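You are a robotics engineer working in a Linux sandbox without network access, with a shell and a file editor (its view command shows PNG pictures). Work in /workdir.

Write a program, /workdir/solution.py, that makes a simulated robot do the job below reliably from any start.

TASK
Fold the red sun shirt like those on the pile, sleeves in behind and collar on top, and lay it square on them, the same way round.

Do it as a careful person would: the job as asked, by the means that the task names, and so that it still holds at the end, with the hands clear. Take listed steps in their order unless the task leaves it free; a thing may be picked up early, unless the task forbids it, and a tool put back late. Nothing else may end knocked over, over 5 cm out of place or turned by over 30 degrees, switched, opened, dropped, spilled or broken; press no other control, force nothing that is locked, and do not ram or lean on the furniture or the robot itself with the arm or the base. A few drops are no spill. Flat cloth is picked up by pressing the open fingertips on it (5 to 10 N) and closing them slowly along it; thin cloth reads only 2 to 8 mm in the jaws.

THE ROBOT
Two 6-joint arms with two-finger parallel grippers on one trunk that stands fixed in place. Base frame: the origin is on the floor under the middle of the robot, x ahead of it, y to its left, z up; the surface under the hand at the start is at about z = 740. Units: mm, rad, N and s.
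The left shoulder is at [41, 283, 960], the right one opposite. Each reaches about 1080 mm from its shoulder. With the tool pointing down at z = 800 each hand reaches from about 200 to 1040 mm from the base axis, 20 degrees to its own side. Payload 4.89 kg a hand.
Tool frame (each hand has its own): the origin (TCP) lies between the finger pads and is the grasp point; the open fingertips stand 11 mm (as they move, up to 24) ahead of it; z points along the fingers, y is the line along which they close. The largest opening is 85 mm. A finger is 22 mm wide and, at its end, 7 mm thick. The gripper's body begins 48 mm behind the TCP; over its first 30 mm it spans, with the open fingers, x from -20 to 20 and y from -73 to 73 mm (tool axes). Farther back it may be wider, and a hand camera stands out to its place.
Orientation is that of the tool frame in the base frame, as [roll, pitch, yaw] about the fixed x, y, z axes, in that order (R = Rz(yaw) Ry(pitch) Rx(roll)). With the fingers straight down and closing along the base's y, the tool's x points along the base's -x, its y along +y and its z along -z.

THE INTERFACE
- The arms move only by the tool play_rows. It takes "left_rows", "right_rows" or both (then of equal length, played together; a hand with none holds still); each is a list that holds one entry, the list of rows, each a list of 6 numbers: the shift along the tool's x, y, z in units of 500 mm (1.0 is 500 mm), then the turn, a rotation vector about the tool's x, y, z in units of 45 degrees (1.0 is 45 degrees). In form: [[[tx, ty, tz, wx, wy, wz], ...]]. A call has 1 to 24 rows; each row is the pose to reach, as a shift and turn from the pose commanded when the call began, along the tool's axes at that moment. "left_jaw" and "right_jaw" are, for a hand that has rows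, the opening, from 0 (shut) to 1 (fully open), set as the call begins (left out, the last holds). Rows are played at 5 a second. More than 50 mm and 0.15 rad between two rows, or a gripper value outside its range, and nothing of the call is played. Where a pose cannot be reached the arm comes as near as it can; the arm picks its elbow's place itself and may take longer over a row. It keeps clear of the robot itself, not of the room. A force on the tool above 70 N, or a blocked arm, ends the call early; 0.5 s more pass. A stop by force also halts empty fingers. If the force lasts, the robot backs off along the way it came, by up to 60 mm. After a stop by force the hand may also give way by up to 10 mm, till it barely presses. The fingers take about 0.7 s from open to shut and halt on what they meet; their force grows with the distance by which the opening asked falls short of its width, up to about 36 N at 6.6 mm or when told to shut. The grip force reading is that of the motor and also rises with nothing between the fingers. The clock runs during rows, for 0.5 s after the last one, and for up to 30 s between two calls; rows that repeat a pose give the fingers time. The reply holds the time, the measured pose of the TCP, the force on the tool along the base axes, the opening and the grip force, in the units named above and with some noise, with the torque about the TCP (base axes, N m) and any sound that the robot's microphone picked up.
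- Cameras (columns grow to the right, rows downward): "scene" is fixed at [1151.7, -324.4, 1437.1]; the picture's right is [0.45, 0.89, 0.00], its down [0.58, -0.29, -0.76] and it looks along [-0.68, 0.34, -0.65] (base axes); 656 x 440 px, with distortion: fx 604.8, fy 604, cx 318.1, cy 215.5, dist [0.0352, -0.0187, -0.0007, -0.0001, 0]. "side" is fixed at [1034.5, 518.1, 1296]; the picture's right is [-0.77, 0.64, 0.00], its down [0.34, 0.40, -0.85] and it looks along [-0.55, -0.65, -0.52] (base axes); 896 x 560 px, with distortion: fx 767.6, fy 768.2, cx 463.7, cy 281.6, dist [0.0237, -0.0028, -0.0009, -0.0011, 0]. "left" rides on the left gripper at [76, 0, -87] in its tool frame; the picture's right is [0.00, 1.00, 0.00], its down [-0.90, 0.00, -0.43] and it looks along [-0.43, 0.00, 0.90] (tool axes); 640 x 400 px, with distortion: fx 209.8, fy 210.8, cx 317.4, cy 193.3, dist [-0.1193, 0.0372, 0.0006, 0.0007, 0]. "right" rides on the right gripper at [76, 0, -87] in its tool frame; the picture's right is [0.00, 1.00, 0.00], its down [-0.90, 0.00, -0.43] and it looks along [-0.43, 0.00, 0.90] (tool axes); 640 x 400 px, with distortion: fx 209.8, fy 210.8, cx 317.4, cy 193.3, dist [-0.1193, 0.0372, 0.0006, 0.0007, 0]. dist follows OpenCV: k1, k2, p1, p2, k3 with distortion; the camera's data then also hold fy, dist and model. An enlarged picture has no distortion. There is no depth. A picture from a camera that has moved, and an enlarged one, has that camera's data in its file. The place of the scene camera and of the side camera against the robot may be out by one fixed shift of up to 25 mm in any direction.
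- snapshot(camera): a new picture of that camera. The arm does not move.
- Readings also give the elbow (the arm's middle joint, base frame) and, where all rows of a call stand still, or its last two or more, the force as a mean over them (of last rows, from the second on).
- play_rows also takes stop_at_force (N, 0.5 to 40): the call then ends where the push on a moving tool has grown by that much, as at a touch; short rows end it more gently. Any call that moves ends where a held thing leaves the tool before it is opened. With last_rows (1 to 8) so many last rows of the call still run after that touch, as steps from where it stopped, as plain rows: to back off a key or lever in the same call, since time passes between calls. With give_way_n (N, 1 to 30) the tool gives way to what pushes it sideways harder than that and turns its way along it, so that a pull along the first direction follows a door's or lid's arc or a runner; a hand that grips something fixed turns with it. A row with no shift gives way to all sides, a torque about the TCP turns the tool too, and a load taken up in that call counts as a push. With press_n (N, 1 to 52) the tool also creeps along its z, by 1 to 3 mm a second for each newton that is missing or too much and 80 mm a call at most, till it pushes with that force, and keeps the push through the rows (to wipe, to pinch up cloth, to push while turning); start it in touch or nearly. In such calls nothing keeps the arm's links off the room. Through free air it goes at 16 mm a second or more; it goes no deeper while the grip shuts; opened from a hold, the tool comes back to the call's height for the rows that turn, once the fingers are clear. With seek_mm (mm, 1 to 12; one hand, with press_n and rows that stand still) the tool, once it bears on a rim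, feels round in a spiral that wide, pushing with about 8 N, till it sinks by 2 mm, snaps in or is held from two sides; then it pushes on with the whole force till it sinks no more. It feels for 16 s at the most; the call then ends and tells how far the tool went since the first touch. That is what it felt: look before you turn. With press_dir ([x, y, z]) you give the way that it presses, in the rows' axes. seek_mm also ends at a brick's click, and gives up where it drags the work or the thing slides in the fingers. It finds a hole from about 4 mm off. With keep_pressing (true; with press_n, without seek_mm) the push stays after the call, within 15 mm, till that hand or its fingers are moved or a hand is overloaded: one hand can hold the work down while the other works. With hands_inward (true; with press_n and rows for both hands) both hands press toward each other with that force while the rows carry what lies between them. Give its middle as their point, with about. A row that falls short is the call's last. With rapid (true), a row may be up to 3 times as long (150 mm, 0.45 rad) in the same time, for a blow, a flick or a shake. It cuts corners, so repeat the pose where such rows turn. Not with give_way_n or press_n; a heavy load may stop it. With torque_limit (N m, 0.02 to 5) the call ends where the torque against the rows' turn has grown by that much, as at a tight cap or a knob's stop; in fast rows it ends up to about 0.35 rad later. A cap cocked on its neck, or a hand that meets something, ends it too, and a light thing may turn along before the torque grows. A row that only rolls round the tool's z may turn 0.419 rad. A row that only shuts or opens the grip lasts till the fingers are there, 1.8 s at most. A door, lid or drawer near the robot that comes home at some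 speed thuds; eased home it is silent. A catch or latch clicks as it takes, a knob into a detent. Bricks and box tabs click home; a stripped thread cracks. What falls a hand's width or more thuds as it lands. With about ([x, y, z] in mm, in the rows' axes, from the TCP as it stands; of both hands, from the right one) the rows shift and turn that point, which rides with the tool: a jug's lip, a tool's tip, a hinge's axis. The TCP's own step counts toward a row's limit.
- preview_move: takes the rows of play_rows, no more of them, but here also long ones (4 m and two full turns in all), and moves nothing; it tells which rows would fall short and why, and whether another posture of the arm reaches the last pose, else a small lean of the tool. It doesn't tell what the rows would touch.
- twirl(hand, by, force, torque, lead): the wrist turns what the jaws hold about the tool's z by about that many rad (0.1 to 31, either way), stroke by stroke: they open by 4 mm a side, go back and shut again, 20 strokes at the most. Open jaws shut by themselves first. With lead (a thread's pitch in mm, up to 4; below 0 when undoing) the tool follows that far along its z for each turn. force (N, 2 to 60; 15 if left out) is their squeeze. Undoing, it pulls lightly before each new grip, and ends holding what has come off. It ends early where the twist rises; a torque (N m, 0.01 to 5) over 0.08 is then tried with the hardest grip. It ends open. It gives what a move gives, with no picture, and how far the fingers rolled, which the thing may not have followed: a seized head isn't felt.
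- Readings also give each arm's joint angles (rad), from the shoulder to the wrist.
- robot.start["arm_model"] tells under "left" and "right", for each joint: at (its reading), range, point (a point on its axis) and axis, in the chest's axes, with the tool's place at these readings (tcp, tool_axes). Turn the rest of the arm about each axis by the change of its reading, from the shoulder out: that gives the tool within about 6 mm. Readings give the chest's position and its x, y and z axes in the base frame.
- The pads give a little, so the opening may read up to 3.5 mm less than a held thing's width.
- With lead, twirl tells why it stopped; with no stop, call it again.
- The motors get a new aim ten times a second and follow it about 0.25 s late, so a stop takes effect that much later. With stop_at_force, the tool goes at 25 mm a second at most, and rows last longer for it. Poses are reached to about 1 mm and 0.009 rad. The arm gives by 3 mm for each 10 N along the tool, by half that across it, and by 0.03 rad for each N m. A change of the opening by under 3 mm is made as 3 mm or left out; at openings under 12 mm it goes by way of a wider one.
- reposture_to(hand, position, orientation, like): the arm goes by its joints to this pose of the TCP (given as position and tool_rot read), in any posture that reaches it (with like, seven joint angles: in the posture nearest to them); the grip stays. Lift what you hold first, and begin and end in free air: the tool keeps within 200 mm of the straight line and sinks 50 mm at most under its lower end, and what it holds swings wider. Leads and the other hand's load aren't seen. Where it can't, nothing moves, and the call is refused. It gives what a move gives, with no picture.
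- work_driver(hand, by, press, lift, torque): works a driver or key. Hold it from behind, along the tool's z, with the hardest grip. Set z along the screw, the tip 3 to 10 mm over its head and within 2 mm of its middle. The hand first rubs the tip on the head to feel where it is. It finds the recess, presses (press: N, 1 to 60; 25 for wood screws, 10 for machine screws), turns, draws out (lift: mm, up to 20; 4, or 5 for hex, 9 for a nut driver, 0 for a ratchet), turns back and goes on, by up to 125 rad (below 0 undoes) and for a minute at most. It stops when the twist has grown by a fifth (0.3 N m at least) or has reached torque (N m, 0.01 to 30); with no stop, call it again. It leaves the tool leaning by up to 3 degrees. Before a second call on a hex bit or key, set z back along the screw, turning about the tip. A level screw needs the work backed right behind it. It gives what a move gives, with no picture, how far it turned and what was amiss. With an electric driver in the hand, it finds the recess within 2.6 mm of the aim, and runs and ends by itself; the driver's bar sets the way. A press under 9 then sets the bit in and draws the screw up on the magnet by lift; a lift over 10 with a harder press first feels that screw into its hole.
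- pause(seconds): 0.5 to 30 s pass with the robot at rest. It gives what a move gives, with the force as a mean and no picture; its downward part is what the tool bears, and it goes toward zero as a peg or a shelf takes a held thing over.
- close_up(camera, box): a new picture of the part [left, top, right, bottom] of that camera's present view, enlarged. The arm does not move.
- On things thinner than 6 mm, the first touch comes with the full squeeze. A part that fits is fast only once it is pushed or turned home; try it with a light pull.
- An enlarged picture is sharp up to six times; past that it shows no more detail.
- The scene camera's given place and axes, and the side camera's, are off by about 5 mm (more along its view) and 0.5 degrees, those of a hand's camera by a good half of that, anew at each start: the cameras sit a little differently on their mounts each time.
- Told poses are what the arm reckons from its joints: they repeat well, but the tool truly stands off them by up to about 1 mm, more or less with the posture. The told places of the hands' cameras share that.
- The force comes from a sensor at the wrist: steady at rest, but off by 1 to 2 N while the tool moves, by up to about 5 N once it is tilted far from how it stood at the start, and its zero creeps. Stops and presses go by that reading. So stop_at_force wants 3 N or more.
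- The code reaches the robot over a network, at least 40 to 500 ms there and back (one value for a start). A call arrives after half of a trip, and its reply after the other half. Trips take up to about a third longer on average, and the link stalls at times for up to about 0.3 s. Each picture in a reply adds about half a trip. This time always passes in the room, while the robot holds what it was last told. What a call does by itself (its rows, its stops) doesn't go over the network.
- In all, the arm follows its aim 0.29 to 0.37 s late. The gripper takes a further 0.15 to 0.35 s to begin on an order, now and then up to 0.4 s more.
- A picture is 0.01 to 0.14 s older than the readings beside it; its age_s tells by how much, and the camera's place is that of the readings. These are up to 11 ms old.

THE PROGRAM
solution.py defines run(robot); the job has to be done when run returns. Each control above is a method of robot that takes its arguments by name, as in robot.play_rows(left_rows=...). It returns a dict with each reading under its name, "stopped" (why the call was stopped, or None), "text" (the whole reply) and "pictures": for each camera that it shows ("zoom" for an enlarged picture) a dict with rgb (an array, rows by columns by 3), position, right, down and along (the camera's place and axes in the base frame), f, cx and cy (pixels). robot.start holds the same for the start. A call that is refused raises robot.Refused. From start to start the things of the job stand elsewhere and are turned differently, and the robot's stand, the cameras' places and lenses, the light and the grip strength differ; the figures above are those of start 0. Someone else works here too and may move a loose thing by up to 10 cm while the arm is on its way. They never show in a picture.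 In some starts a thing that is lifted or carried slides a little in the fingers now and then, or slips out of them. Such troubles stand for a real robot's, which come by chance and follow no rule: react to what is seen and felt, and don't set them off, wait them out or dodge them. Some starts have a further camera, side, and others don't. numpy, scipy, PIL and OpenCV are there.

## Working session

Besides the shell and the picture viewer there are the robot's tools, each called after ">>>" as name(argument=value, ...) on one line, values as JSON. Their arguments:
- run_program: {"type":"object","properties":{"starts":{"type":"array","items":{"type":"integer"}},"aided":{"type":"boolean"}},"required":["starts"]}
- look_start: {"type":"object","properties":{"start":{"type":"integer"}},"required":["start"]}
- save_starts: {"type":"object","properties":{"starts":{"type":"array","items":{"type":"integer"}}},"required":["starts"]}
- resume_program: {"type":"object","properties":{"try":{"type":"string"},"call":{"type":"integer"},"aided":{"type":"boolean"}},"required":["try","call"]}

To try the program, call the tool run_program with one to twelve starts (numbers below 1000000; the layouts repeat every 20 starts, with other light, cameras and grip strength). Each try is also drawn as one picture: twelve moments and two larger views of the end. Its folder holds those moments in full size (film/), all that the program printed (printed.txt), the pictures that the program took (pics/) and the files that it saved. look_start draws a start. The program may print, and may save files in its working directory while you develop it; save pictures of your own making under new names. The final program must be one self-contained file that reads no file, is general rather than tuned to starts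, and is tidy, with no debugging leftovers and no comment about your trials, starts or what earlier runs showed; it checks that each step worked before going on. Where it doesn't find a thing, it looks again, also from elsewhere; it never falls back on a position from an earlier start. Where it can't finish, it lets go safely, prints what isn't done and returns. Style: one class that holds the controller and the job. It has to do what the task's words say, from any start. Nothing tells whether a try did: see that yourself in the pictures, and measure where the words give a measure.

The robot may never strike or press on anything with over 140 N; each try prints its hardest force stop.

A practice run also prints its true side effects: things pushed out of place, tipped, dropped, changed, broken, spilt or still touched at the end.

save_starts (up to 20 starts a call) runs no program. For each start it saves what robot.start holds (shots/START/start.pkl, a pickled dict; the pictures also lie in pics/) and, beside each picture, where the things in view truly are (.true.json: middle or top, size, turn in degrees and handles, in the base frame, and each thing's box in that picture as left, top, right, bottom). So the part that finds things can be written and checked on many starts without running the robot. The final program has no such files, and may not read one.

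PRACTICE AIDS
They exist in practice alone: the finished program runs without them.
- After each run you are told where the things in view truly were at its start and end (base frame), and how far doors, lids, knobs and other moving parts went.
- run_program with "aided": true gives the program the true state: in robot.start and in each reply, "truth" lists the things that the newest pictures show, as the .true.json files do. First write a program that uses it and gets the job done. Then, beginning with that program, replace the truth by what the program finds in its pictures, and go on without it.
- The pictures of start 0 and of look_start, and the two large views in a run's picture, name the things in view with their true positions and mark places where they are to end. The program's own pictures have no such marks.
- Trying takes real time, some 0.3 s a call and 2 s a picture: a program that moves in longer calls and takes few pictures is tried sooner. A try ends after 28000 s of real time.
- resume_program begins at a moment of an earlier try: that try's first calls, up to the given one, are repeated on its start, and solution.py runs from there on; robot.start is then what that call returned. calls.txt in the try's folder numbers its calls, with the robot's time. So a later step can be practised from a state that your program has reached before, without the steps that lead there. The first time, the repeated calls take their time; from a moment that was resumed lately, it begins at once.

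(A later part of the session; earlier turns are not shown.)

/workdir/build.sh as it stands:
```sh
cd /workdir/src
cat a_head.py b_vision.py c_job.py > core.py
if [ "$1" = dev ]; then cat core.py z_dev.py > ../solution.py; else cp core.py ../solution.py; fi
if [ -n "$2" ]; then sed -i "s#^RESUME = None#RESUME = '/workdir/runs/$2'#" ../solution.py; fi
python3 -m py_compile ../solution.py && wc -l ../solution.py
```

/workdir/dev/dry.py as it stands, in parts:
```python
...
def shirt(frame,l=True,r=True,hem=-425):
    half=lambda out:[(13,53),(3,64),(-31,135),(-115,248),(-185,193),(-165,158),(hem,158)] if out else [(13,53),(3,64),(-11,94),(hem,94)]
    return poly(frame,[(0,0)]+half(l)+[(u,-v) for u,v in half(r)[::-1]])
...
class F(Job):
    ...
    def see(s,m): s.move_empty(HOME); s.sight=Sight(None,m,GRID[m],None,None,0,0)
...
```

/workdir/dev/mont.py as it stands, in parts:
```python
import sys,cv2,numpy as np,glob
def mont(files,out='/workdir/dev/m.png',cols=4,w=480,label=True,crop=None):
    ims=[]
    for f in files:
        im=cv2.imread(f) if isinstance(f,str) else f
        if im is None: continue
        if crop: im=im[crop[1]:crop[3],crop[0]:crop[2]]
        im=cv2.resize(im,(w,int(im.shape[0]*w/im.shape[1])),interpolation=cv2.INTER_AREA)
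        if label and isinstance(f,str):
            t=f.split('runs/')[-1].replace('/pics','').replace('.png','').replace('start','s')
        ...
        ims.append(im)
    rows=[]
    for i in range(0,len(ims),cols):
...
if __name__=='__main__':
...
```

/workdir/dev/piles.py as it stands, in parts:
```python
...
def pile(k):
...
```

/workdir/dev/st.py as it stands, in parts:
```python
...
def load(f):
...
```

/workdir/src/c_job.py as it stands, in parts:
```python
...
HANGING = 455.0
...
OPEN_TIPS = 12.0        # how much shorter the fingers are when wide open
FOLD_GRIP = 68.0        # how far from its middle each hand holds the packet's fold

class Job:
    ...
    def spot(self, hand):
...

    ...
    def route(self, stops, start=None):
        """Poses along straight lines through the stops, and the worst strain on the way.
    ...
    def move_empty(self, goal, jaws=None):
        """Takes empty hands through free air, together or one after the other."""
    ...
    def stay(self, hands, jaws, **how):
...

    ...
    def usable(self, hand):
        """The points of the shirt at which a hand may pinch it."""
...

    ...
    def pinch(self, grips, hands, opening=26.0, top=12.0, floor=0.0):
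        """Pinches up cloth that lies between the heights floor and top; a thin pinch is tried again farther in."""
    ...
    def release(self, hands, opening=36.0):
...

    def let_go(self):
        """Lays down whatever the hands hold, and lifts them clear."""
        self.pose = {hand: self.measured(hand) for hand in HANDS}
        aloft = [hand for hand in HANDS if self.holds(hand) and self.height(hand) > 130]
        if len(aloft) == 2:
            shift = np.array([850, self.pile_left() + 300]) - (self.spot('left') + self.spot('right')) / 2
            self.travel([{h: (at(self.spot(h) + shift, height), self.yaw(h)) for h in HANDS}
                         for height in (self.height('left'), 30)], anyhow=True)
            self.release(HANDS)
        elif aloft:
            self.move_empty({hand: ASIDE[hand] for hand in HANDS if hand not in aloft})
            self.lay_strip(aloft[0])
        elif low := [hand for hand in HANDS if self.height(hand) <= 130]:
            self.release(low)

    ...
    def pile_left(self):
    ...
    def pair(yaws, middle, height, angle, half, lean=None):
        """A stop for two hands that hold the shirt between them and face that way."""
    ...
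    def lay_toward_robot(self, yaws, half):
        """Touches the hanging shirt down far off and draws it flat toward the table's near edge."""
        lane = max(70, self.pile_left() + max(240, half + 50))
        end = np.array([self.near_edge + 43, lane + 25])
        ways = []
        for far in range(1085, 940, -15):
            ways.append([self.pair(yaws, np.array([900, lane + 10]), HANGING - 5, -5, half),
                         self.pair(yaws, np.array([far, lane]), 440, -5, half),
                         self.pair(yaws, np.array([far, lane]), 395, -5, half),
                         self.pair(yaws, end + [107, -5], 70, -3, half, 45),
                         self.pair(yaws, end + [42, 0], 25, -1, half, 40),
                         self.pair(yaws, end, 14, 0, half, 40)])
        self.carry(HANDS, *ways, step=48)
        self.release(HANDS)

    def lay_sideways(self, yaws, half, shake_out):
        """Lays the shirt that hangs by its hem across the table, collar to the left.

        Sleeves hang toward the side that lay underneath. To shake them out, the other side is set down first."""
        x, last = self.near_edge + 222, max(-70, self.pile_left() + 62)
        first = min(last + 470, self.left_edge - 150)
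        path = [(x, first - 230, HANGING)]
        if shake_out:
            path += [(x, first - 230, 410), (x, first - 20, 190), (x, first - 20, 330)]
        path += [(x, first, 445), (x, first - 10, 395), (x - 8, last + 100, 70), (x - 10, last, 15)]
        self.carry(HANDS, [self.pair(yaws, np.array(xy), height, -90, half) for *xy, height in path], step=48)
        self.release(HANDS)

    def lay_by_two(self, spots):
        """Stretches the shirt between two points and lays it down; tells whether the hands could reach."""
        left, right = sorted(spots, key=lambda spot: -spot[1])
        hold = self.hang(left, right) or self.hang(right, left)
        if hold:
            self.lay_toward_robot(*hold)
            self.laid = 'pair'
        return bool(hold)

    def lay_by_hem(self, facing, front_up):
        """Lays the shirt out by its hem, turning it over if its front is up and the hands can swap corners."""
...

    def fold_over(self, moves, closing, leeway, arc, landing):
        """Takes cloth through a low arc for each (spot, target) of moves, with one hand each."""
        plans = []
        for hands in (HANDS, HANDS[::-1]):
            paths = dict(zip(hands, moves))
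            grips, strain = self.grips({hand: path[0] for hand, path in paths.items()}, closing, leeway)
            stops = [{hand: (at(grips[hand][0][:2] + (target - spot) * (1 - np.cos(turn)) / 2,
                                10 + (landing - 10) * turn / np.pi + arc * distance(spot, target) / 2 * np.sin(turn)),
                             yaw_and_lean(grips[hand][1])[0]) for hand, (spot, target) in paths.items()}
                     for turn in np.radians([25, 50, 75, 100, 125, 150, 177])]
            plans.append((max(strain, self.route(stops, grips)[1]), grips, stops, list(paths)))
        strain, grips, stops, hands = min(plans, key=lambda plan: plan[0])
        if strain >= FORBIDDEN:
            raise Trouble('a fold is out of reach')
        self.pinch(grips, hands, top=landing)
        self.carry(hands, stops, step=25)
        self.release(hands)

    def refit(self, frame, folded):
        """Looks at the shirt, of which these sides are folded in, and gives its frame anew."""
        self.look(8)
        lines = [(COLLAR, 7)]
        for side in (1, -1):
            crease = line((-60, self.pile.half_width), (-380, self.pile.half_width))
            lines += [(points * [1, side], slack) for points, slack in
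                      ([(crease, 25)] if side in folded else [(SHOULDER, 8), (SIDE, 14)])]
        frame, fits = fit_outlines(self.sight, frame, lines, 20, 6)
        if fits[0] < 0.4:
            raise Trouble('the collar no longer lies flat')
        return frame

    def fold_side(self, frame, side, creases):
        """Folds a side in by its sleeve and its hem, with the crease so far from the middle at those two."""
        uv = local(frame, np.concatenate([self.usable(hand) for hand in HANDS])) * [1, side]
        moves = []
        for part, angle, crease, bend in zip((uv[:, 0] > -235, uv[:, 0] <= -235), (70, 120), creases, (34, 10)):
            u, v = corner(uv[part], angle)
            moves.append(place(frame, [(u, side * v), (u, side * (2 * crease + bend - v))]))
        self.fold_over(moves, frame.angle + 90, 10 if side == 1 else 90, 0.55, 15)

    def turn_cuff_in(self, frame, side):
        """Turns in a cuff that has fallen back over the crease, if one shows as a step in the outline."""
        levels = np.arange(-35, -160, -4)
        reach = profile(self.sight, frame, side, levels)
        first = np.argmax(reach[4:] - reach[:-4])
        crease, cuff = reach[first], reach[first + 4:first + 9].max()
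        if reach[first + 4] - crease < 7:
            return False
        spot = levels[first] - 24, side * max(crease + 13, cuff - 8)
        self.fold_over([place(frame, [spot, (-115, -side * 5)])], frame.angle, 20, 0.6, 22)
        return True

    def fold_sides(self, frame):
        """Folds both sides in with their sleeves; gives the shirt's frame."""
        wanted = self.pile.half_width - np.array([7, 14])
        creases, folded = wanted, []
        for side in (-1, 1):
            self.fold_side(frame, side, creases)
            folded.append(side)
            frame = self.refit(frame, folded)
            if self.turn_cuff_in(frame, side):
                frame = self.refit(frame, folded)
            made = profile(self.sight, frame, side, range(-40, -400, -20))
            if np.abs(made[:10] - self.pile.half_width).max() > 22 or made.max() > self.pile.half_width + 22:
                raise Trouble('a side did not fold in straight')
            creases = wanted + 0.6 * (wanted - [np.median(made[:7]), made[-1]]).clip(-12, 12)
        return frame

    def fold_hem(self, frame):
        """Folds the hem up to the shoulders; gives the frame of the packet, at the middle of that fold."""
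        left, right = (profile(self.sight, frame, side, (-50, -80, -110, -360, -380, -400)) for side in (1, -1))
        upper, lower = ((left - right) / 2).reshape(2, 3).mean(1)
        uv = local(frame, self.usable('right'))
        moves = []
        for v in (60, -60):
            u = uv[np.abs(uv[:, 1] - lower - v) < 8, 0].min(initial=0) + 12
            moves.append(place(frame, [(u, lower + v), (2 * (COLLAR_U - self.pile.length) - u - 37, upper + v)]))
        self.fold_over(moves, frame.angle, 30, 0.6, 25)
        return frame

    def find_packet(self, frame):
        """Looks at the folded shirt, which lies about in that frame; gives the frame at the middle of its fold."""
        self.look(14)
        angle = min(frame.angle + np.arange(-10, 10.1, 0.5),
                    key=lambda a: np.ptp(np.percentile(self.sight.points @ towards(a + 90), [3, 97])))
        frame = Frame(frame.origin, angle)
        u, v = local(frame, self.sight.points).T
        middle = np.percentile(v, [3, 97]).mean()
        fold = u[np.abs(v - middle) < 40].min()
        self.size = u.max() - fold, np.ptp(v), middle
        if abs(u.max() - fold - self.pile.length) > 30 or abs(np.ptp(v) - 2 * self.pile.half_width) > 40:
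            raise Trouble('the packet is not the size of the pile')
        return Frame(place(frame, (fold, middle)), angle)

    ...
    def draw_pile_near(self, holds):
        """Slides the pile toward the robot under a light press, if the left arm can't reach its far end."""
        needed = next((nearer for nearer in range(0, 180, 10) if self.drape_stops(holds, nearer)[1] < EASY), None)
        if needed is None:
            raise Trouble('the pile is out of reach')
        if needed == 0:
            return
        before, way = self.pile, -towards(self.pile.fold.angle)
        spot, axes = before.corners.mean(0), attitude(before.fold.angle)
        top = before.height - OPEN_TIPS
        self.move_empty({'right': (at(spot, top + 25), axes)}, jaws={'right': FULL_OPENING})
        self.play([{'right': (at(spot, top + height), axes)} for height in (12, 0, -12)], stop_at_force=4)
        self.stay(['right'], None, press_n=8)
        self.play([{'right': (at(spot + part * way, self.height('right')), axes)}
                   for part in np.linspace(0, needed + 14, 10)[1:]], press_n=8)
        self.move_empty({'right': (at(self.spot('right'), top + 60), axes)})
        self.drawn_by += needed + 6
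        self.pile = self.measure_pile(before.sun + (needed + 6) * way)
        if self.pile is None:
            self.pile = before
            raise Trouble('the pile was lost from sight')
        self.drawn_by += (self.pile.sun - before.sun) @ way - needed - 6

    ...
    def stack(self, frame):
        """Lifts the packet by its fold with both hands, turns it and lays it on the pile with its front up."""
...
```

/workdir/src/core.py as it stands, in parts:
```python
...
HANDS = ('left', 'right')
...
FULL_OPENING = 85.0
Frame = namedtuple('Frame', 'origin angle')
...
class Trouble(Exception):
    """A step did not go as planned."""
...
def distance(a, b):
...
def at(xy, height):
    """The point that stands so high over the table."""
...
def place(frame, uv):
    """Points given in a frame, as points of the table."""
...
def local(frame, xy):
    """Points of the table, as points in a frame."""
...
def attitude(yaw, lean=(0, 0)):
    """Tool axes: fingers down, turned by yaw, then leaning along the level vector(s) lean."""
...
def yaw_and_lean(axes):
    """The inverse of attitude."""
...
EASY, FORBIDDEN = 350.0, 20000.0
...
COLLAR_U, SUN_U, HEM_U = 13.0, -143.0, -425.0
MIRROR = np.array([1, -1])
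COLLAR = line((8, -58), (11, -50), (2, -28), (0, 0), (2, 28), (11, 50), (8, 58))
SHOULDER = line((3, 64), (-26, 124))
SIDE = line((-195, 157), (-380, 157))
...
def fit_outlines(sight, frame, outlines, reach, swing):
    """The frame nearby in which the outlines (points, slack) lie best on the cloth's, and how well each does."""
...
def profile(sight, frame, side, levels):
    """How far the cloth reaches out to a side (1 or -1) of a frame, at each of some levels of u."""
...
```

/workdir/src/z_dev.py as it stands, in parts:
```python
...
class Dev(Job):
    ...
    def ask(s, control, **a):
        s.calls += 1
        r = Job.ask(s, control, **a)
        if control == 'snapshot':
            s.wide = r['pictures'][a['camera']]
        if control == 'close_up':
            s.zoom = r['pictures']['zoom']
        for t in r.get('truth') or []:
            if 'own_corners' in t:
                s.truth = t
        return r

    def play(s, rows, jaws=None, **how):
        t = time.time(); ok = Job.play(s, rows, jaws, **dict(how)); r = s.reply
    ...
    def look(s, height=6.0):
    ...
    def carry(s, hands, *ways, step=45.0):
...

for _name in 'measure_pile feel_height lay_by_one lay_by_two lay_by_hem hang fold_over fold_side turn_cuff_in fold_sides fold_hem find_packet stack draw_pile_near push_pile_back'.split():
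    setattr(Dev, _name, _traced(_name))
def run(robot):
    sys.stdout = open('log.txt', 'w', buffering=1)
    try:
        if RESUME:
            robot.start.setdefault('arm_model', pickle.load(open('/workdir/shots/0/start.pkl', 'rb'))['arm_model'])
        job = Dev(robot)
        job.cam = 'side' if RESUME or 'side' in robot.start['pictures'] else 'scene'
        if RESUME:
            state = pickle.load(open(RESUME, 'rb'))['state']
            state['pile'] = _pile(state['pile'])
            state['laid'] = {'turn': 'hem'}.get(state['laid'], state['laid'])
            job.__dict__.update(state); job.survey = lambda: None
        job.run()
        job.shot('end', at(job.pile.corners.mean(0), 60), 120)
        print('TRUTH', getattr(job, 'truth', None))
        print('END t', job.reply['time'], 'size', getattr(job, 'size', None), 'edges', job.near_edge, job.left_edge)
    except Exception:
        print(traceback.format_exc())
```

View /workdir/dev/m.png

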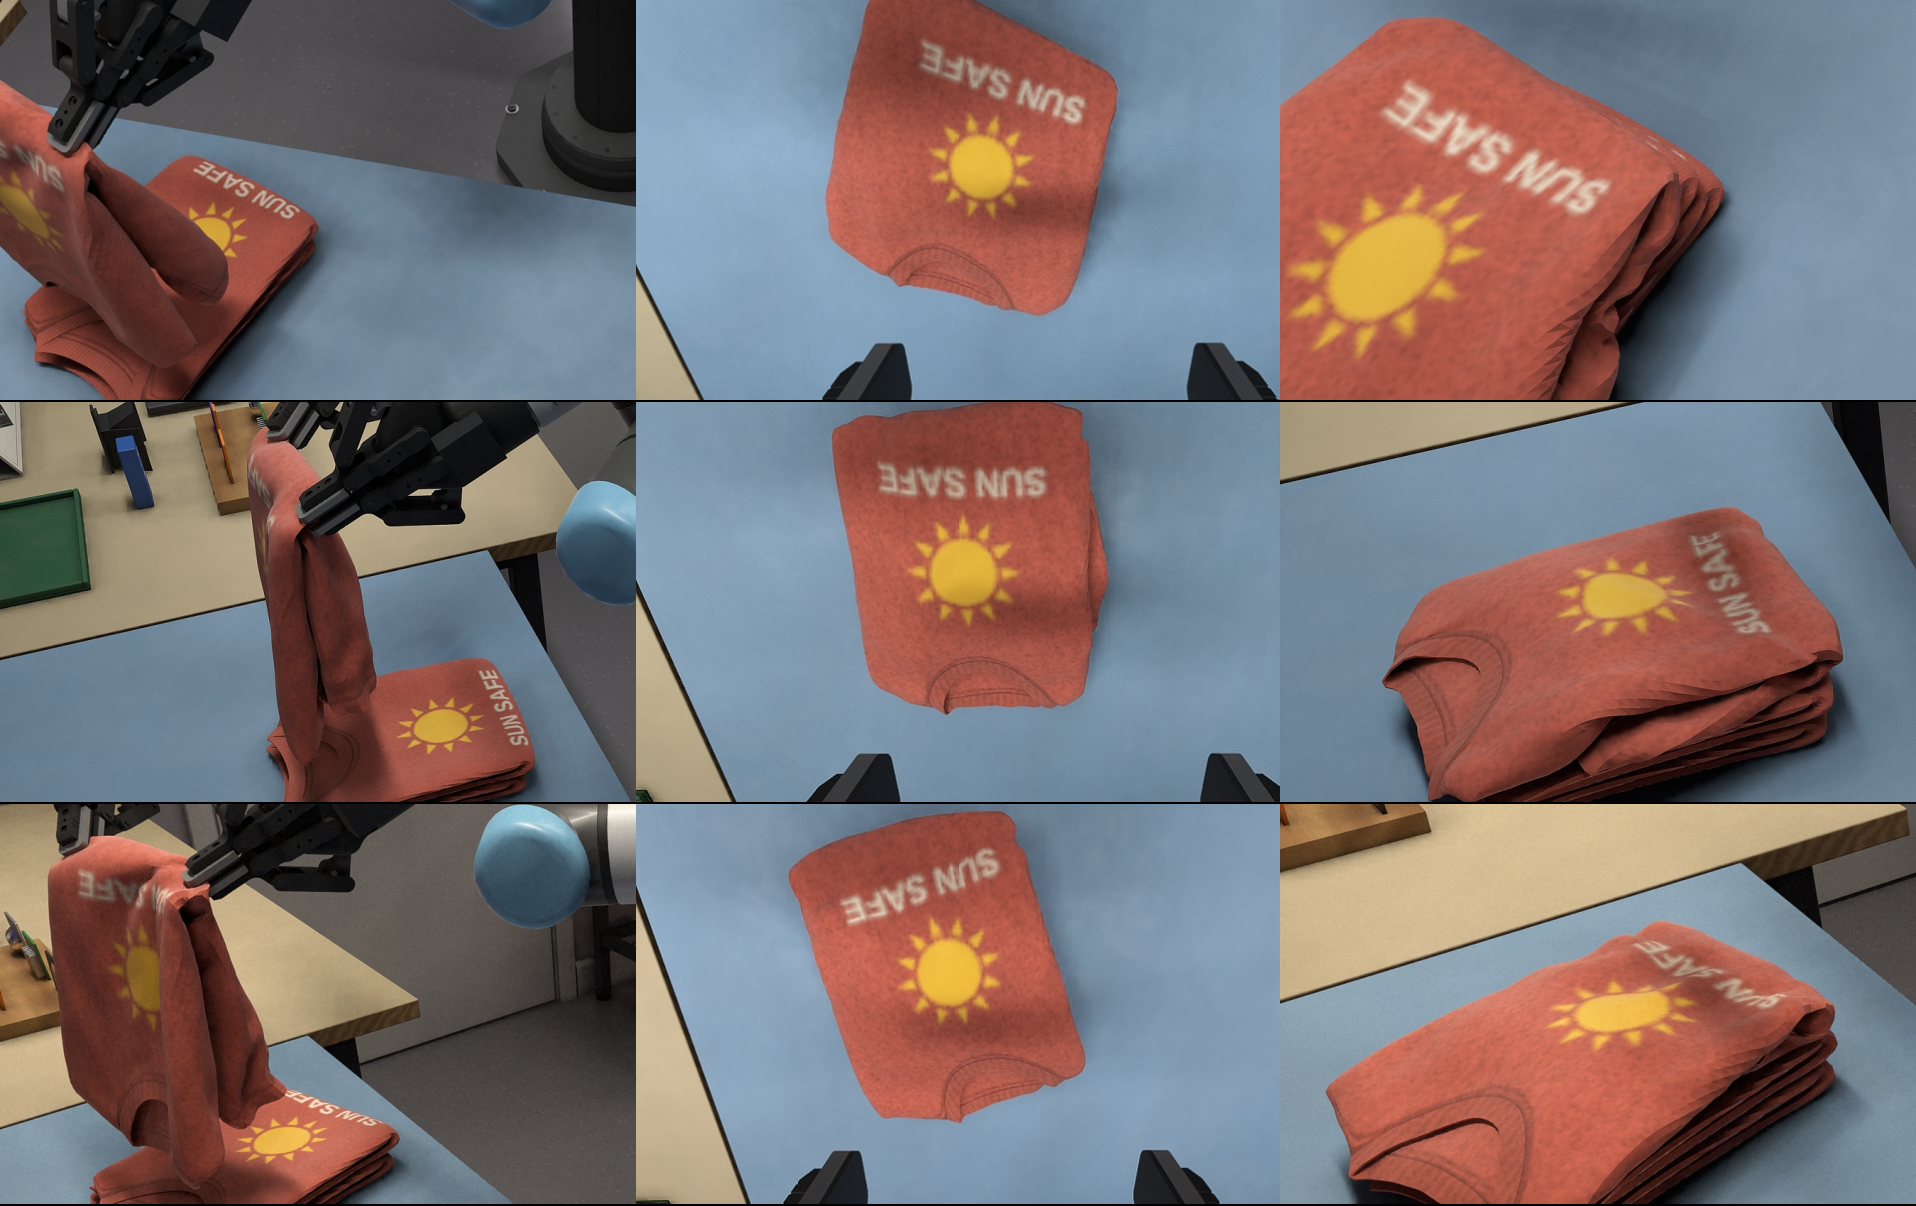

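```bash
cd /workdir/dev; python3 crop.py -450 40 -270 270 1.15 4 032_start16:5,6,7,8 032_start1:5,6,7,8 032_start0:5,6,7,8; for k in 16 1 0; do python3 - <<E
import pickle
for n in (5,6,7,8):
    t=pickle.load(open('/workdir/runs/032_start$k/st%02d.pkl'%n,'rb'))['truth']; print($k,n,t['top_z'],t['centre'],t['lies_open'])
E
done; grep TRUTH ../runs/032_start*/log.txt | cut -c1-900
```

```text
16 5 763.0 [844.0, 142.0, 744.0] 0.94
16 6 776.0 [814.0, 143.0, 746.0] 0.69
16 7 774.0 [831.0, 144.0, 748.0] 0.51
16 8 799.0 [824.0, 213.0, 755.0] 0.27
1 5 771.0 [852.0, 145.0, 745.0] 0.89
1 6 776.0 [833.0, 141.0, 747.0] 0.66
1 7 776.0 [850.0, 140.0, 748.0] 0.5
1 8 798.0 [846.0, 209.0, 755.0] 0.28
0 5 771.0 [843.0, 136.0, 745.0] 0.95
0 6 782.0 [815.0, 132.0, 747.0] 0.67
0 7 782.0 [834.0, 132.0, 749.0] 0.49
0 8 805.0 [830.0, 207.0, 755.0] 0.27
../runs/032_start0/log.txt:TRUTH {'name': 'red sun shirt', 'centre': [822.0, -352.0, 798.0], 'corners': [[906.0, -222.0, 779.0], [708.0, -303.0, 797.0], [745.0, -453.0, 794.0], [953.0, -411.0, 789.0]], 'top_z': 820.0, 'own_corners': [[882.0, -284.0, 783.0], [886.0, -376.0, 784.0], [868.0, -391.0, 802.0], [862.0, -346.0, 796.0]], 'lies_open': 0.3, 'neck': [936.0, -294.0, 779.0]}
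../runs/032_start1/log.txt:TRUTH {'name': 'red sun shirt', 'centre': [823.0, -300.0, 799.0], 'corners': [[930.0, -207.0, 783.0], [715.0, -228.0, 794.0], [734.0, -392.0, 796.0], [937.0, -390.0, 775.0]], 'top_z': 824.0, 'own_corners': [[871.0, -242.0, 784.0], [900.0, -354.0, 784.0], [904.0, -354.0, 796.0], [878.0, -229.0, 783.0]], 'lies_open': 0.3, 'neck': [947.0, -284.0, 781.0]}
../runs/032_start16/log.txt:TRUTH {'name': 'red sun shirt', 'centre': [934.0, -291.0, 795.0], 'corners': [[864.0, -190.0, 799.0], [813.0, -354.0, 798.0], [1005.0, -420.0, 777.0], [1065.0, -218.0, 775.0]], 'top_z': 820.0, 'own_corners': [[1018.0, -212.0, 742.0], [967.0, -349.0, 788.0], [973.0, -367.0, 783.0], [989.0, -290.0, 790.0]], 'lies_open': 0.32, 'neck': [1050.0, -311.0, 773.0]}
../runs/032_start8/log.txt:TRUTH {'name': 'red sun shirt', 'centre': [815.0, 158.0, 746.0], 'corners': [[895.0, 350.0, 761.0], [620.0, 263.0, 747.0], [706.0, -68.0, 751.0], [932.0, -64.0, 747.0]], 'top_z': 780.0, 'own_corners': [[883.0, -64.0, 750.0], [700.0, -61.0, 749.0], [614.0, 254.0, 758.0], [817.0, 268.0, 775.0]], 'lies_open': 0.7, 'neck': [851.0, 354.0, 742.0]}
```

View /workdir/dev/m.png

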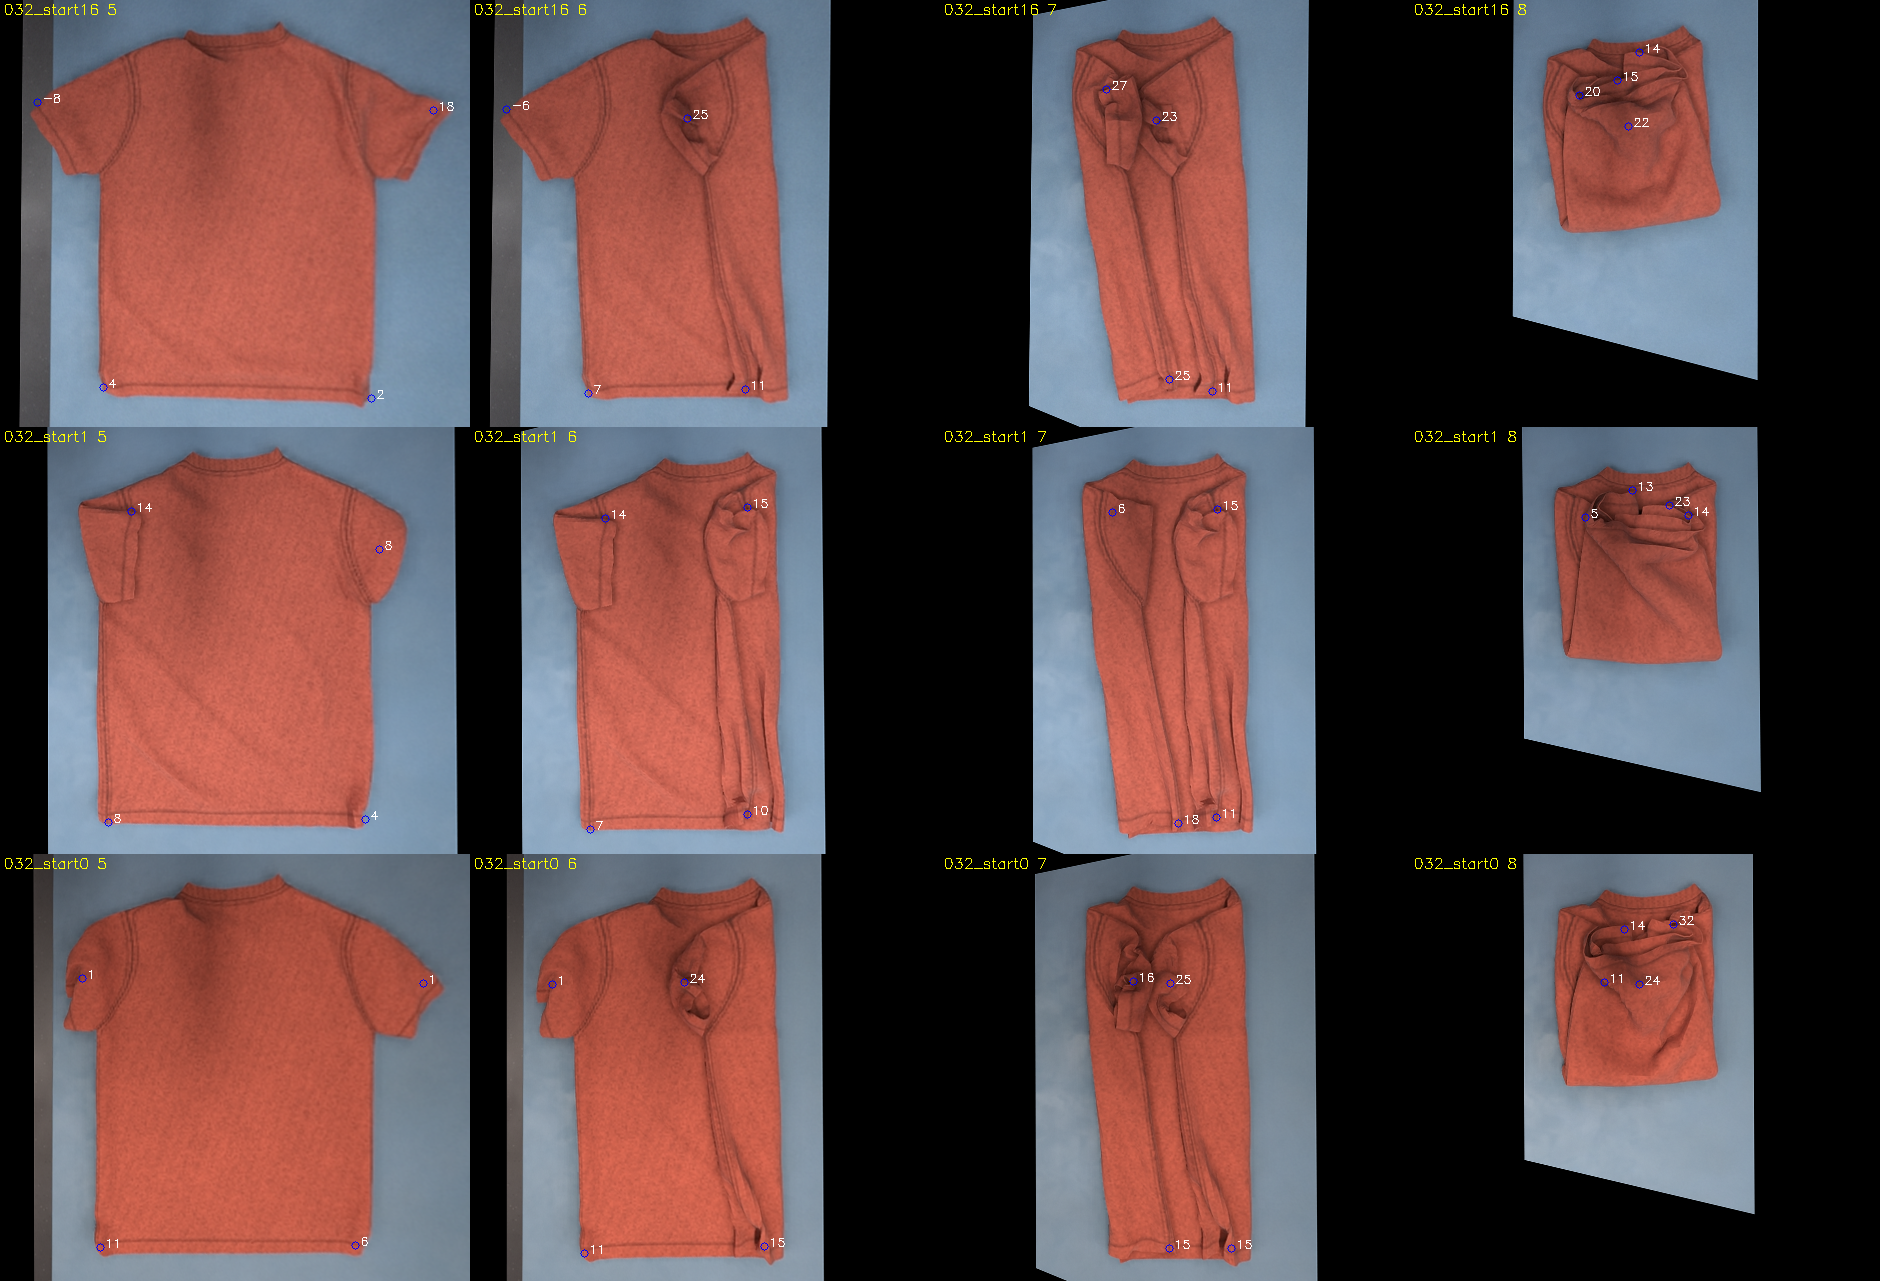

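```bash
cd /workdir; cp -r src src_032
cat dev/dry.py; cat dev/st.py; cat dev/ends.py; cat runs/032_start16/printed.txt | head -30
```

```text
import sys; sys.path.insert(0,'/workdir/src')
from core import *
from piles import pile
import pickle,json,time
def poly(frame,pts):
    m=np.zeros(GRID.shape[:2],np.uint8); cv2.fillPoly(m,[cells(place(frame,pts))[:,::-1].astype(np.int32)],1); return m>0
def shirt(frame,l=True,r=True,hem=-425):
    half=lambda out:[(13,53),(3,64),(-31,135),(-115,248),(-185,193),(-165,158),(hem,158)] if out else [(13,53),(3,64),(-11,94),(hem,94)]
    return poly(frame,[(0,0)]+half(l)+[(u,-v) for u,v in half(r)[::-1]])
def mk(c): return Pile(place(c,(-42,0)),Frame(place(c,(-114,0)),c.angle),42,94.5,229,place(c,[(a,b) for a in(-114,114) for b in (-94,94)]))
class F(Job):
    def __init__(s,k):
        class R: start=pickle.load(open('/workdir/shots/0/start.pkl','rb'))
        Job.__init__(s,R); s.near_edge,s.left_edge=627,575; s.worst=0; s.rows=0; s.pose=dict(HOME)
        s.pile=mk(pile(k)); s.reply=dict(s.reply); s.log=[]
    def play(s,rows,jaws=None,**how):
        if how.get('stop_at_force')==3: rows=[r for r in rows if distance(r['left'][0],r['right'][0])<s.taut] or [s.pose]
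        for h in rows[-1]: s.pose[h]=rows[-1][h]; s.reply[h+'_width']=3
        s.rows+=len(rows); s.log.append(rows); return True
    def travel(s,*ways,anyhow=False,**k):
        w=[s.route(x)[1] for x in ways[:1]]
        if w[0]>=FORBIDDEN:
            w=[s.route(x)[1]<FORBIDDEN for x in ways]; print('  alt',sys._getframe(2).f_code.co_name,sys._getframe(2).f_lineno,w.index(True) if any(w) else 'NONE',end='')
        Job.travel(s,*ways,anyhow=True,**k)
    def see(s,m): s.move_empty(HOME); s.sight=Sight(None,m,GRID[m],None,None,0,0)
    def view_stack(s,near):
        for side in (-55,55): s.move_empty({'right':(at(near+[45,side],270),0)})
    def measure_pile(s,near):
        s.view_stack(near); p=mk(Frame(near+42*towards(s.pile.fold.angle),s.pile.fold.angle)); print(' drawn %.0f minx %.0f'%(distance(near,s.pile.sun),p.corners[:,0].min()),end=''); return p
    def grips(s,*a):
        g,st=Job.grips(s,*a)
        if V: print('\n   grips',sys._getframe(1).f_code.co_name,[(h[0],np.round(g[h][0][:2]).tolist(),round(yaw_and_lean(g[h][1])[0]),round(np.hypot(*yaw_and_lean(g[h][1])[1]))) for h in a[0]],round(st),end='')
        return g,st
    def by_fold(s,*a):
        g,st=Job.by_fold(s,*a)
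        if V>1: print('\n   by_fold',a[2:],[(h[0],round(yaw_and_lean(g[h][1])[0]),np.round(yaw_and_lean(g[h][1])[1]).tolist()) for h in g],round(st),end='')
        return g,st
V=0
if __name__=='__main__':
  V=sys.argv.count('-v')
  for k in [int(a) for a in sys.argv[1:] if a!='-v']:
   try:
    j=F(k); t=time.time(); print(k,'left',round(j.pile_left()),end=' ')
    lane=max(70,j.pile_left()+280)+25
    j.see(shirt(Frame(np.array([650,lane]),180),hem=-350)); j.taut=300; print(j.lay_by_hem(0,False),end='')
    fr=Frame(np.array([845,j.held[0][1]+410]),90)
    j.see(shirt(fr)); print(j.lay_by_hem(-90,True),end='')
    for side,m in((-1,shirt(fr)),(1,shirt(fr,r=False))):
        j.see(m); j.fold_side(fr,side,[87,80])
    j.see(shirt(fr,False,False)); j.look=lambda h:j.see(shirt(fr,False,False,-216))
    j.stack(j.fold_hem(fr)); j.move_empty(ASIDE); print(' rows',j.rows,'cpu %.0f'%(time.time()-t))
   except Trouble as e: print(' TROUBLE',e)
import sys; sys.path.insert(0,'/workdir/src')
from core import *
import pickle,glob
def _pile(p):
    if len(p) == 5:
        sun = Frame(*p[0])
        return Pile(sun.origin, Frame(place(sun, (COLLAR_U - SUN_U - p[3], 0)), sun.angle), *p[1:])
    return Pile(p[0], Frame(*p[1]), *p[2:])
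def load(f):
    d=pickle.load(open(f,'rb')); st=dict(d['state']); st['pile']=_pile(st['pile'])
    class R: start=pickle.load(open('/workdir/shots/0/start.pkl','rb'))
    j=Job(R); j.__dict__.update(st); j.move_empty=lambda *a,**k:None; j.snapshot=lambda c:d['p']; j.track_pile=lambda p:None
    j.ask=lambda *a,**k:{'pictures':{'zoom':d['z']}}
    j.look(d['height']); j.truth=d['truth']; j.d=d
    return j
import sys; sys.path.insert(0,'/workdir/src')
from core import *
import glob,json,re,ast
from geo import load
from mont import mont
run=sys.argv[1]; ims=[]
for d in sorted(glob.glob(f'/workdir/runs/{run}_start*'),key=lambda d:int(d.split('start')[1])):
    log=open(d+'/log.txt').read(); k=d.split('start')[1]
    st=re.findall(r'STACK \((\[.*?\]), (.*?), np.float64\((.*?)\)',log)
    if '> stack' not in log: continue
    sun=Frame(np.array(json.loads(st[0][0]),float),float(st[0][1])); h=float(st[-1][2])
    fs=sorted(glob.glob(d+'/pics/*right.png'))[-2:]
    P=[{k:(np.array(v) if isinstance(v,list) else v) for k,v in load(f).items()} for f in fs]
    uu,vv=np.meshgrid(np.arange(200,-120,-.8),np.arange(150,-150,-.8),indexing='ij'); xy=place(sun,np.stack([uu,vv],-1))
    px=project(P[1],np.concatenate([xy,np.full(xy.shape[:2]+(1,),740+h-10)],-1)).astype('f4')
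    im=np.ascontiguousarray(cv2.remap(P[1]['rgb'],px[...,0],px[...,1],cv2.INTER_CUBIC)[...,::-1])
    q=lambda u,v:(int((150-v)/.8),int((200-u)/.8))
    cv2.rectangle(im,q(155,93),q(-74,-96),(0,255,0),1); cv2.drawMarker(im,q(0,0),(255,0,0),0,8)
    cv2.putText(im,k+' h%.0f'%(h-float(st[0][2])),(3,14),0,.5,(0,255,255),1); ims.append(im)
mont(ims,cols=int(sys.argv[2]) if len(sys.argv)>2 else 5,w=int(sys.argv[3]) if len(sys.argv)>3 else 375)
```

```bash
cd /workdir; python3 - <<'E'
import re
p='src/c_job.py'; s=open(p).read()
def rep(a,b):
    global s
    assert s.count(a)==1,(s.count(a),a); s=s.replace(a,b)
rep("""FOLD_GRIP = 68.0 ""","""FOLD_SHIFT = 15.0       # how far a pinch of the packet's fold moves that fold toward the hem
FOLD_GRIP = 68.0 """)
rep("""        x, last = self.near_edge + 222, max(-70, self.pile_left() + 62)
        first = min(last + 470, self.left_edge - 150)
        path = [(x, first - 230, HANGING)]
        if shake_out:
            path += [(x, first - 230, 410), (x, first - 20, 190), (x, first - 20, 330)]
        path += [(x, first, 445), (x, first - 10, 395), (x - 8, last + 100, 70), (x - 10, last, 15)]
        self.carry(HANDS, [self.pair(yaws, np.array(xy), height, -90, half) for *xy, height in path], step=48)
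""","""        lane = Frame(np.array([self.near_edge + 208, max(-66, self.pile_left() + 66)]), 85)
        far = min(470, self.left_edge - 150 - lane.origin[1])
        path = [(far - 230, HANGING)]
        if shake_out:
            path += [(far - 230, 410), (far - 20, 190), (far - 20, 330)]
        path += [(far, 445), (far - 10, 395), (100, 70), (0, 15)]
        self.carry(HANDS, [self.pair(yaws, place(lane, (along, 0)), height, lane.angle - 180, half)
                           for along, height in path], step=48)
""")
rep("""    def let_go(self):
""","""    def slide(self, paths, yaw, top, force):
        \"\"\"Presses open fingertips on cloth that lies so high, and draws it along each hand's (from, to).\"\"\"
        axes, top = attitude(yaw), top - OPEN_TIPS
        self.move_empty({hand: (at(path[0], top + 45), axes) for hand, path in paths.items()},
                        jaws={hand: FULL_OPENING for hand in paths})
        for hand, path in paths.items():
            self.play([{hand: (at(path[0], top + height), axes)} for height in (25, 12, 0, -12)], stop_at_force=4)
        self.stay(paths, None, press_n=force)
        self.play([{hand: (at(start + share * (end - start), self.height(hand)), axes)
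                    for hand, (start, end) in paths.items()} for share in np.linspace(0, 1, 10)[1:]], press_n=force)
        self.move_empty({hand: (at(self.spot(hand), top + 70), axes) for hand in paths})

    def let_go(self):
""")
rep("""        spot, axes = before.corners.mean(0), attitude(before.fold.angle)
        top = before.height - OPEN_TIPS
        self.move_empty({'right': (at(spot, top + 25), axes)}, jaws={'right': FULL_OPENING})
        self.play([{'right': (at(spot, top + height), axes)} for height in (12, 0, -12)], stop_at_force=4)
        self.stay(['right'], None, press_n=8)
        self.play([{'right': (at(spot + part * way, self.height('right')), axes)}
                   for part in np.linspace(0, needed + 14, 10)[1:]], press_n=8)
        self.move_empty({'right': (at(self.spot('right'), top + 60), axes)})
""","""        spot = before.corners.mean(0)
        self.slide({'right': (spot, spot + (needed + 14) * way)}, before.fold.angle, before.height, 8)
""")
rep("""        plans = []
        for hands in (HANDS, HANDS[::-1]):
            paths = dict(zip(hands, moves))
            grips, strain = self.grips({hand: path[0] for hand, path in paths.items()}, closing, leeway)
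""","""        plans = []
        for hands, leeway in ((hands, leeway) for leeway in (10, 30, 50) for hands in (HANDS, HANDS[::-1])):
            paths = dict(zip(hands, moves))
            grips, strain = self.grips({hand: path[0] for hand, path in paths.items()}, closing, leeway)
""")
rep("""            plans.append((max(strain, self.route(stops, grips)[1]), grips, stops, list(paths)))
""","""            plans.append((max(strain, self.route(stops, grips)[1]), grips, stops, list(paths)))
            if plans[-1][0] < FORBIDDEN:
                break
""")
rep("def fold_over(self, moves, closing, leeway, arc, landing):","def fold_over(self, moves, closing, arc, landing):")
a=s.index("    def refit(self, frame, folded):"); b=s.index("    def fold_side(")
s=s[:a]+'''    def refit(self, frame, outlines):
        """Looks at the shirt and gives its frame anew, by its collar and some other outlines."""
        self.look(8)
        frame, fits = fit_outlines(self.sight, frame, [(COLLAR, 7), *outlines], 24, 6)
        if fits[0] < 0.4:
            raise Trouble('the collar no longer lies flat')
        return frame

'''+s[b:]
rep("self.fold_over(moves, frame.angle + 90, 10 if side == 1 else 90, 0.55, 15)","self.fold_over(moves, frame.angle + 90, 0.55, 15)")
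rep("frame.angle, 20, 0.6, 22)","frame.angle, 0.6, 22)")
rep("self.fold_over(moves, frame.angle, 30, 0.6, 25)","self.fold_over(moves, frame.angle, 0.6, 25)")
a=s.index("    def fold_sides(self, frame):"); b=s.index("    def fold_hem(")
s=s[:a]+'''    def slide_shirt_near(self, frame):
        """Slides the shirt by its folded side to the table's near edge, so that its far side is in easy reach."""
        goal = Frame(np.array([self.near_edge + 14 + self.pile.half_width, frame.origin[1]]), 90)
        self.slide({hand: (place(frame, uv), place(goal, uv)) for hand, uv in zip(HANDS, ((-80, 66), (-350, 58)))}, 0, 6, 5)
        return goal

    def fold_sides(self, frame):
        """Folds both sides in with their sleeves, the near one first; gives the shirt's frame."""
        wanted = self.pile.half_width - np.array([7, 14])
        levels = np.arange(-40, -400, -20)
        creases, outlines = wanted, [(SHOULDER * MIRROR, 8), (SIDE * MIRROR, 14)]
        for side in (1, -1):
            self.fold_side(frame, side, creases)
            frame = self.refit(self.slide_shirt_near(frame) if side == 1 else frame, outlines)
            if self.turn_cuff_in(frame, side):
                frame = self.refit(frame, outlines)
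            made = profile(self.sight, frame, side, levels)
            print('made', side, made.round())
            if np.abs(made[:10] - self.pile.half_width).max() > 22 or made.max() > self.pile.half_width + 22:
                raise Trouble('a side did not fold in straight')
            creases = wanted + 0.6 * (wanted - [np.median(made[:7]), made[-1]]).clip(-12, 12)
            outlines = [(np.stack([levels, side * made], -1), 6)]
        return frame

'''+s[b:]
rep("""            moves.append(place(frame, [(u, lower + v), (2 * (COLLAR_U - self.pile.length) - u - 37, upper + v)]))
""","""            moves.append(place(frame, [(u, lower + v), (2 * fold - u - 37, upper + v)]))
""")
rep("""        uv = local(frame, self.usable('right'))
        moves = []
""","""        uv = local(frame, self.usable('right'))
        fold, moves = COLLAR_U - self.pile.length + FOLD_SHIFT, []
""")
rep("abs(u.max() - fold - self.pile.length) > 30","abs(u.max() - fold + FOLD_SHIFT - self.pile.length) > 30")
open(p,'w').write(s)

p='dev/dry.py'; s=open(p).read()
rep("fr=Frame(np.array([845,j.held[0][1]+410]),90)","fr=Frame(np.array([875,j.held[0][1]+420]),85)")
rep("""    for side,m in((-1,shirt(fr)),(1,shirt(fr,r=False))):
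        j.see(m); j.fold_side(fr,side,[87,80])
""","""    j.see(shirt(fr)); j.fold_side(fr,1,[87,80]); fr=j.slide_shirt_near(fr)
    j.see(shirt(fr,l=False)); j.fold_side(fr,-1,[87,80])
""")
rep("shirt(fr,False,False,-216)","shirt(fr,False,False,-201)")
rep("print(j.lay_by_hem(-90,True),end='')","print(j.lay_by_hem(-95,True),end='')")
open(p,'w').write(s)
p='src/z_dev.py'; s=open(p).read()
rep("fold_side turn_cuff_in","fold_side slide_shirt_near turn_cuff_in")
rep("""            if 'own_corners' in t:
                s.truth = t
""","""            if 'own_corners' in t:
                s.truth = t
            else:
                s.others = {**getattr(s, 'others', {}), t['name']: t}
""")
rep("""        print('TRUTH', getattr(job, 'truth', None))
""","""        print('TRUTH', getattr(job, 'truth', None))
        print('OTHERS', [t for k, t in getattr(job, 'others', {}).items() if 'shirt' in k or 'pile' in k])
""")
open(p,'w').write(s)
E
bash build.sh; cd dev; python3 dry.py -v 0 16 8
```

```text
1155 ../solution.py
0 left -228 
   grips hang [('l', [996.0, 243.0], 0, 15), ('r', [997.0, -51.0], 10, 30)] 0True
   grips hang [('l', [696.0, -61.0], 5, 10), ('r', [992.0, -84.0], 15, 25)] 0True
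   grips fold_over [('l', [646.0, 251.0], -85, 0), ('r', [692.0, -58.0], 75, 0)] 0
   grips fold_over [('l', [969.0, 218.0], -80, 20), ('r', [883.0, -69.0], 80, 5)] 14
   grips fold_over [('l', [683.0, -72.0], -10, 30), ('r', [788.0, -72.0], 10, 15)] 19
   grips fold_grips [('l', [796.0, 154.0], 0, 20), ('r', [675.0, 154.0], 0, 15)] 11
   grips fold_grips [('l', [796.0, 154.0], 0, 20), ('r', [675.0, 154.0], 0, 15)] 11 rows 573 cpu 4
16 left -179 
   grips hang [('l', [996.0, 273.0], 0, 15), ('r', [997.0, -20.0], 10, 30)] 47True
   grips hang [('l', [696.0, -61.0], 5, 10), ('r', [992.0, -84.0], 15, 25)] 0True
   grips fold_over [('l', [646.0, 251.0], -85, 0), ('r', [692.0, -58.0], 75, 0)] 0
   grips fold_over [('l', [969.0, 218.0], -80, 20), ('r', [883.0, -69.0], 80, 5)] 14
   grips fold_over [('l', [683.0, -72.0], -10, 30), ('r', [788.0, -72.0], 10, 15)] 19
   grips fold_grips [('l', [796.0, 154.0], 0, 20), ('r', [675.0, 154.0], 0, 15)] 11 drawn 116 minx 679
   grips fold_grips [('l', [796.0, 154.0], 0, 20), ('r', [675.0, 154.0], 0, 15)] 11 rows 629 cpu 5
8 left -119 
   grips hang [('l', [994.0, 333.0], -1, 10), ('r', [991.0, 37.0], 9, 40)] 24  alt lay_sideways 877 NONETrue
   grips hang [('l', [696.0, -49.0], 5, 10), ('r', [992.0, -72.0], 15, 25)] 0  alt lay_sideways 877 NONETrue
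   grips fold_over [('l', [646.0, 265.0], -85, 0), ('r', [692.0, -46.0], 75, 0)] 0
   grips fold_over [('l', [969.0, 230.0], -80, 20), ('r', [883.0, -57.0], 80, 5)] 5
   grips fold_over [('l', [683.0, -60.0], -10, 30), ('r', [788.0, -60.0], 10, 15)] 19
   grips fold_grips [('l', [796.0, 166.0], 0, 20), ('r', [675.0, 166.0], 0, 15)] 11
   grips fold_grips [('l', [796.0, 166.0], 0, 20), ('r', [675.0, 166.0], 0, 15)] 11 rows 577 cpu 5
```

```bash
cd /workdir; python3 - <<'E'
p='src/c_job.py'; s=open(p).read()
def rep(a,b):
    global s
    assert s.count(a)==1,(s.count(a),a); s=s.replace(a,b)
a=s.index("    def fold_over("); b=s.index("    def refit(")
s=s[:a]+'''    def plan_fold(self, paths, closing, leeway, arc, landing):
        """The strain, the pinches and the stops for taking cloth through a low arc along each hand's (from, to)."""
        grips, strain = self.grips({hand: path[0] for hand, path in paths.items()}, closing, leeway)
        stops = [{hand: (at(grips[hand][0][:2] + (end - start) * (1 - np.cos(turn)) / 2,
                            10 + (landing - 10) * turn / np.pi + arc * distance(start, end) / 2 * np.sin(turn)),
                         yaw_and_lean(grips[hand][1])[0]) for hand, (start, end) in paths.items()}
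                 for turn in np.radians([25, 50, 75, 100, 125, 150, 177])]
        return max(strain, self.route(stops, grips)[1]), grips, stops

    def fold_over(self, moves, closing, arc, landing):
        """Turns cloth over along each (from, to) of moves, with one hand each that closes as squarely as it can."""
        for leeway in (10, 30, 50):
            strain, grips, stops = min((self.plan_fold(dict(zip(hands, moves)), closing, leeway, arc, landing)
                                        for hands in (HANDS, HANDS[::-1])), key=lambda plan: plan[0])
            if strain < FORBIDDEN:
                hands = list(stops[0])
                self.pinch(grips, hands, top=landing)
                self.carry(hands, stops, step=25)
                self.release(hands)
                return
        raise Trouble('a fold is out of reach')

'''+s[b:]
a=s.index("        far = min(470, self.left_edge"); b=s.index("    def lay_by_two(")
s=s[:a]+'''        ways = []
        for far in min(470, self.left_edge - 150 - lane.origin[1]) - np.arange(0, 80, 15):
            path = [(far - 230, HANGING)]
            if shake_out:
                path += [(far - 230, 410), (far - 20, 190), (far - 20, 330)]
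            path += [(far, 445), (far - 10, 395), (100, 70), (0, 15)]
            ways.append([self.pair(yaws, place(lane, (along, 0)), height, lane.angle - 180, half)
                         for along, height in path])
        self.carry(HANDS, *ways, step=48)
        self.release(HANDS)

'''+s[b:]
open(p,'w').write(s)
E
bash build.sh; cd dev; python3 dry.py $(seq 0 19)
```

```text
1159 ../solution.py
0 left -228 TrueTrue rows 573 cpu 5
1 left -207 TrueTrue drawn 16 minx 698 rows 626 cpu 5
2 left -170 TrueTrue drawn 106 minx 644 rows 623 cpu 6
3 left -156 TrueTrue rows 567 cpu 5
4 left -231 TrueTrue rows 573 cpu 5
5 left -172 TrueTrue drawn 46 minx 681 rows 625 cpu 5
6 left -192 TrueTrue drawn 16 minx 719 rows 630 cpu 5
7 left -219 TrueTrue drawn 46 minx 646 rows 627 cpu 5
8 left -119   alt lay_sideways 880 1True  alt lay_sideways 880 1True rows 577 cpu 8
9 left -132 TrueTrue rows 568 cpu 4
10 left -164 TrueTrue drawn 76 minx 707 rows 629 cpu 4
11 left -176 TrueTrue rows 572 cpu 4
12 left -128 TrueTrue drawn 46 minx 671 rows 628 cpu 4
13 left -111   alt lay_sideways 880 1True  alt lay_sideways 880 2True rows 572 cpu 8
14 left -130 TrueTrue rows 571 cpu 4
15 left -167 TrueTrue drawn 26 minx 728 rows 629 cpu 4
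16 left -179 TrueTrue drawn 116 minx 679 rows 629 cpu 5
17 left -141 TrueTrue drawn 76 minx 699 rows 622 cpu 5
18 left -210 TrueTrue drawn 76 minx 629 rows 629 cpu 5
19 left -108   alt lay_sideways 880 1True  alt lay_sideways 880 1True drawn 86 minx 674 rows 624 cpu 10
```

```bash
cd /workdir; bash build.sh dev
```

```text
1303 ../solution.py
```

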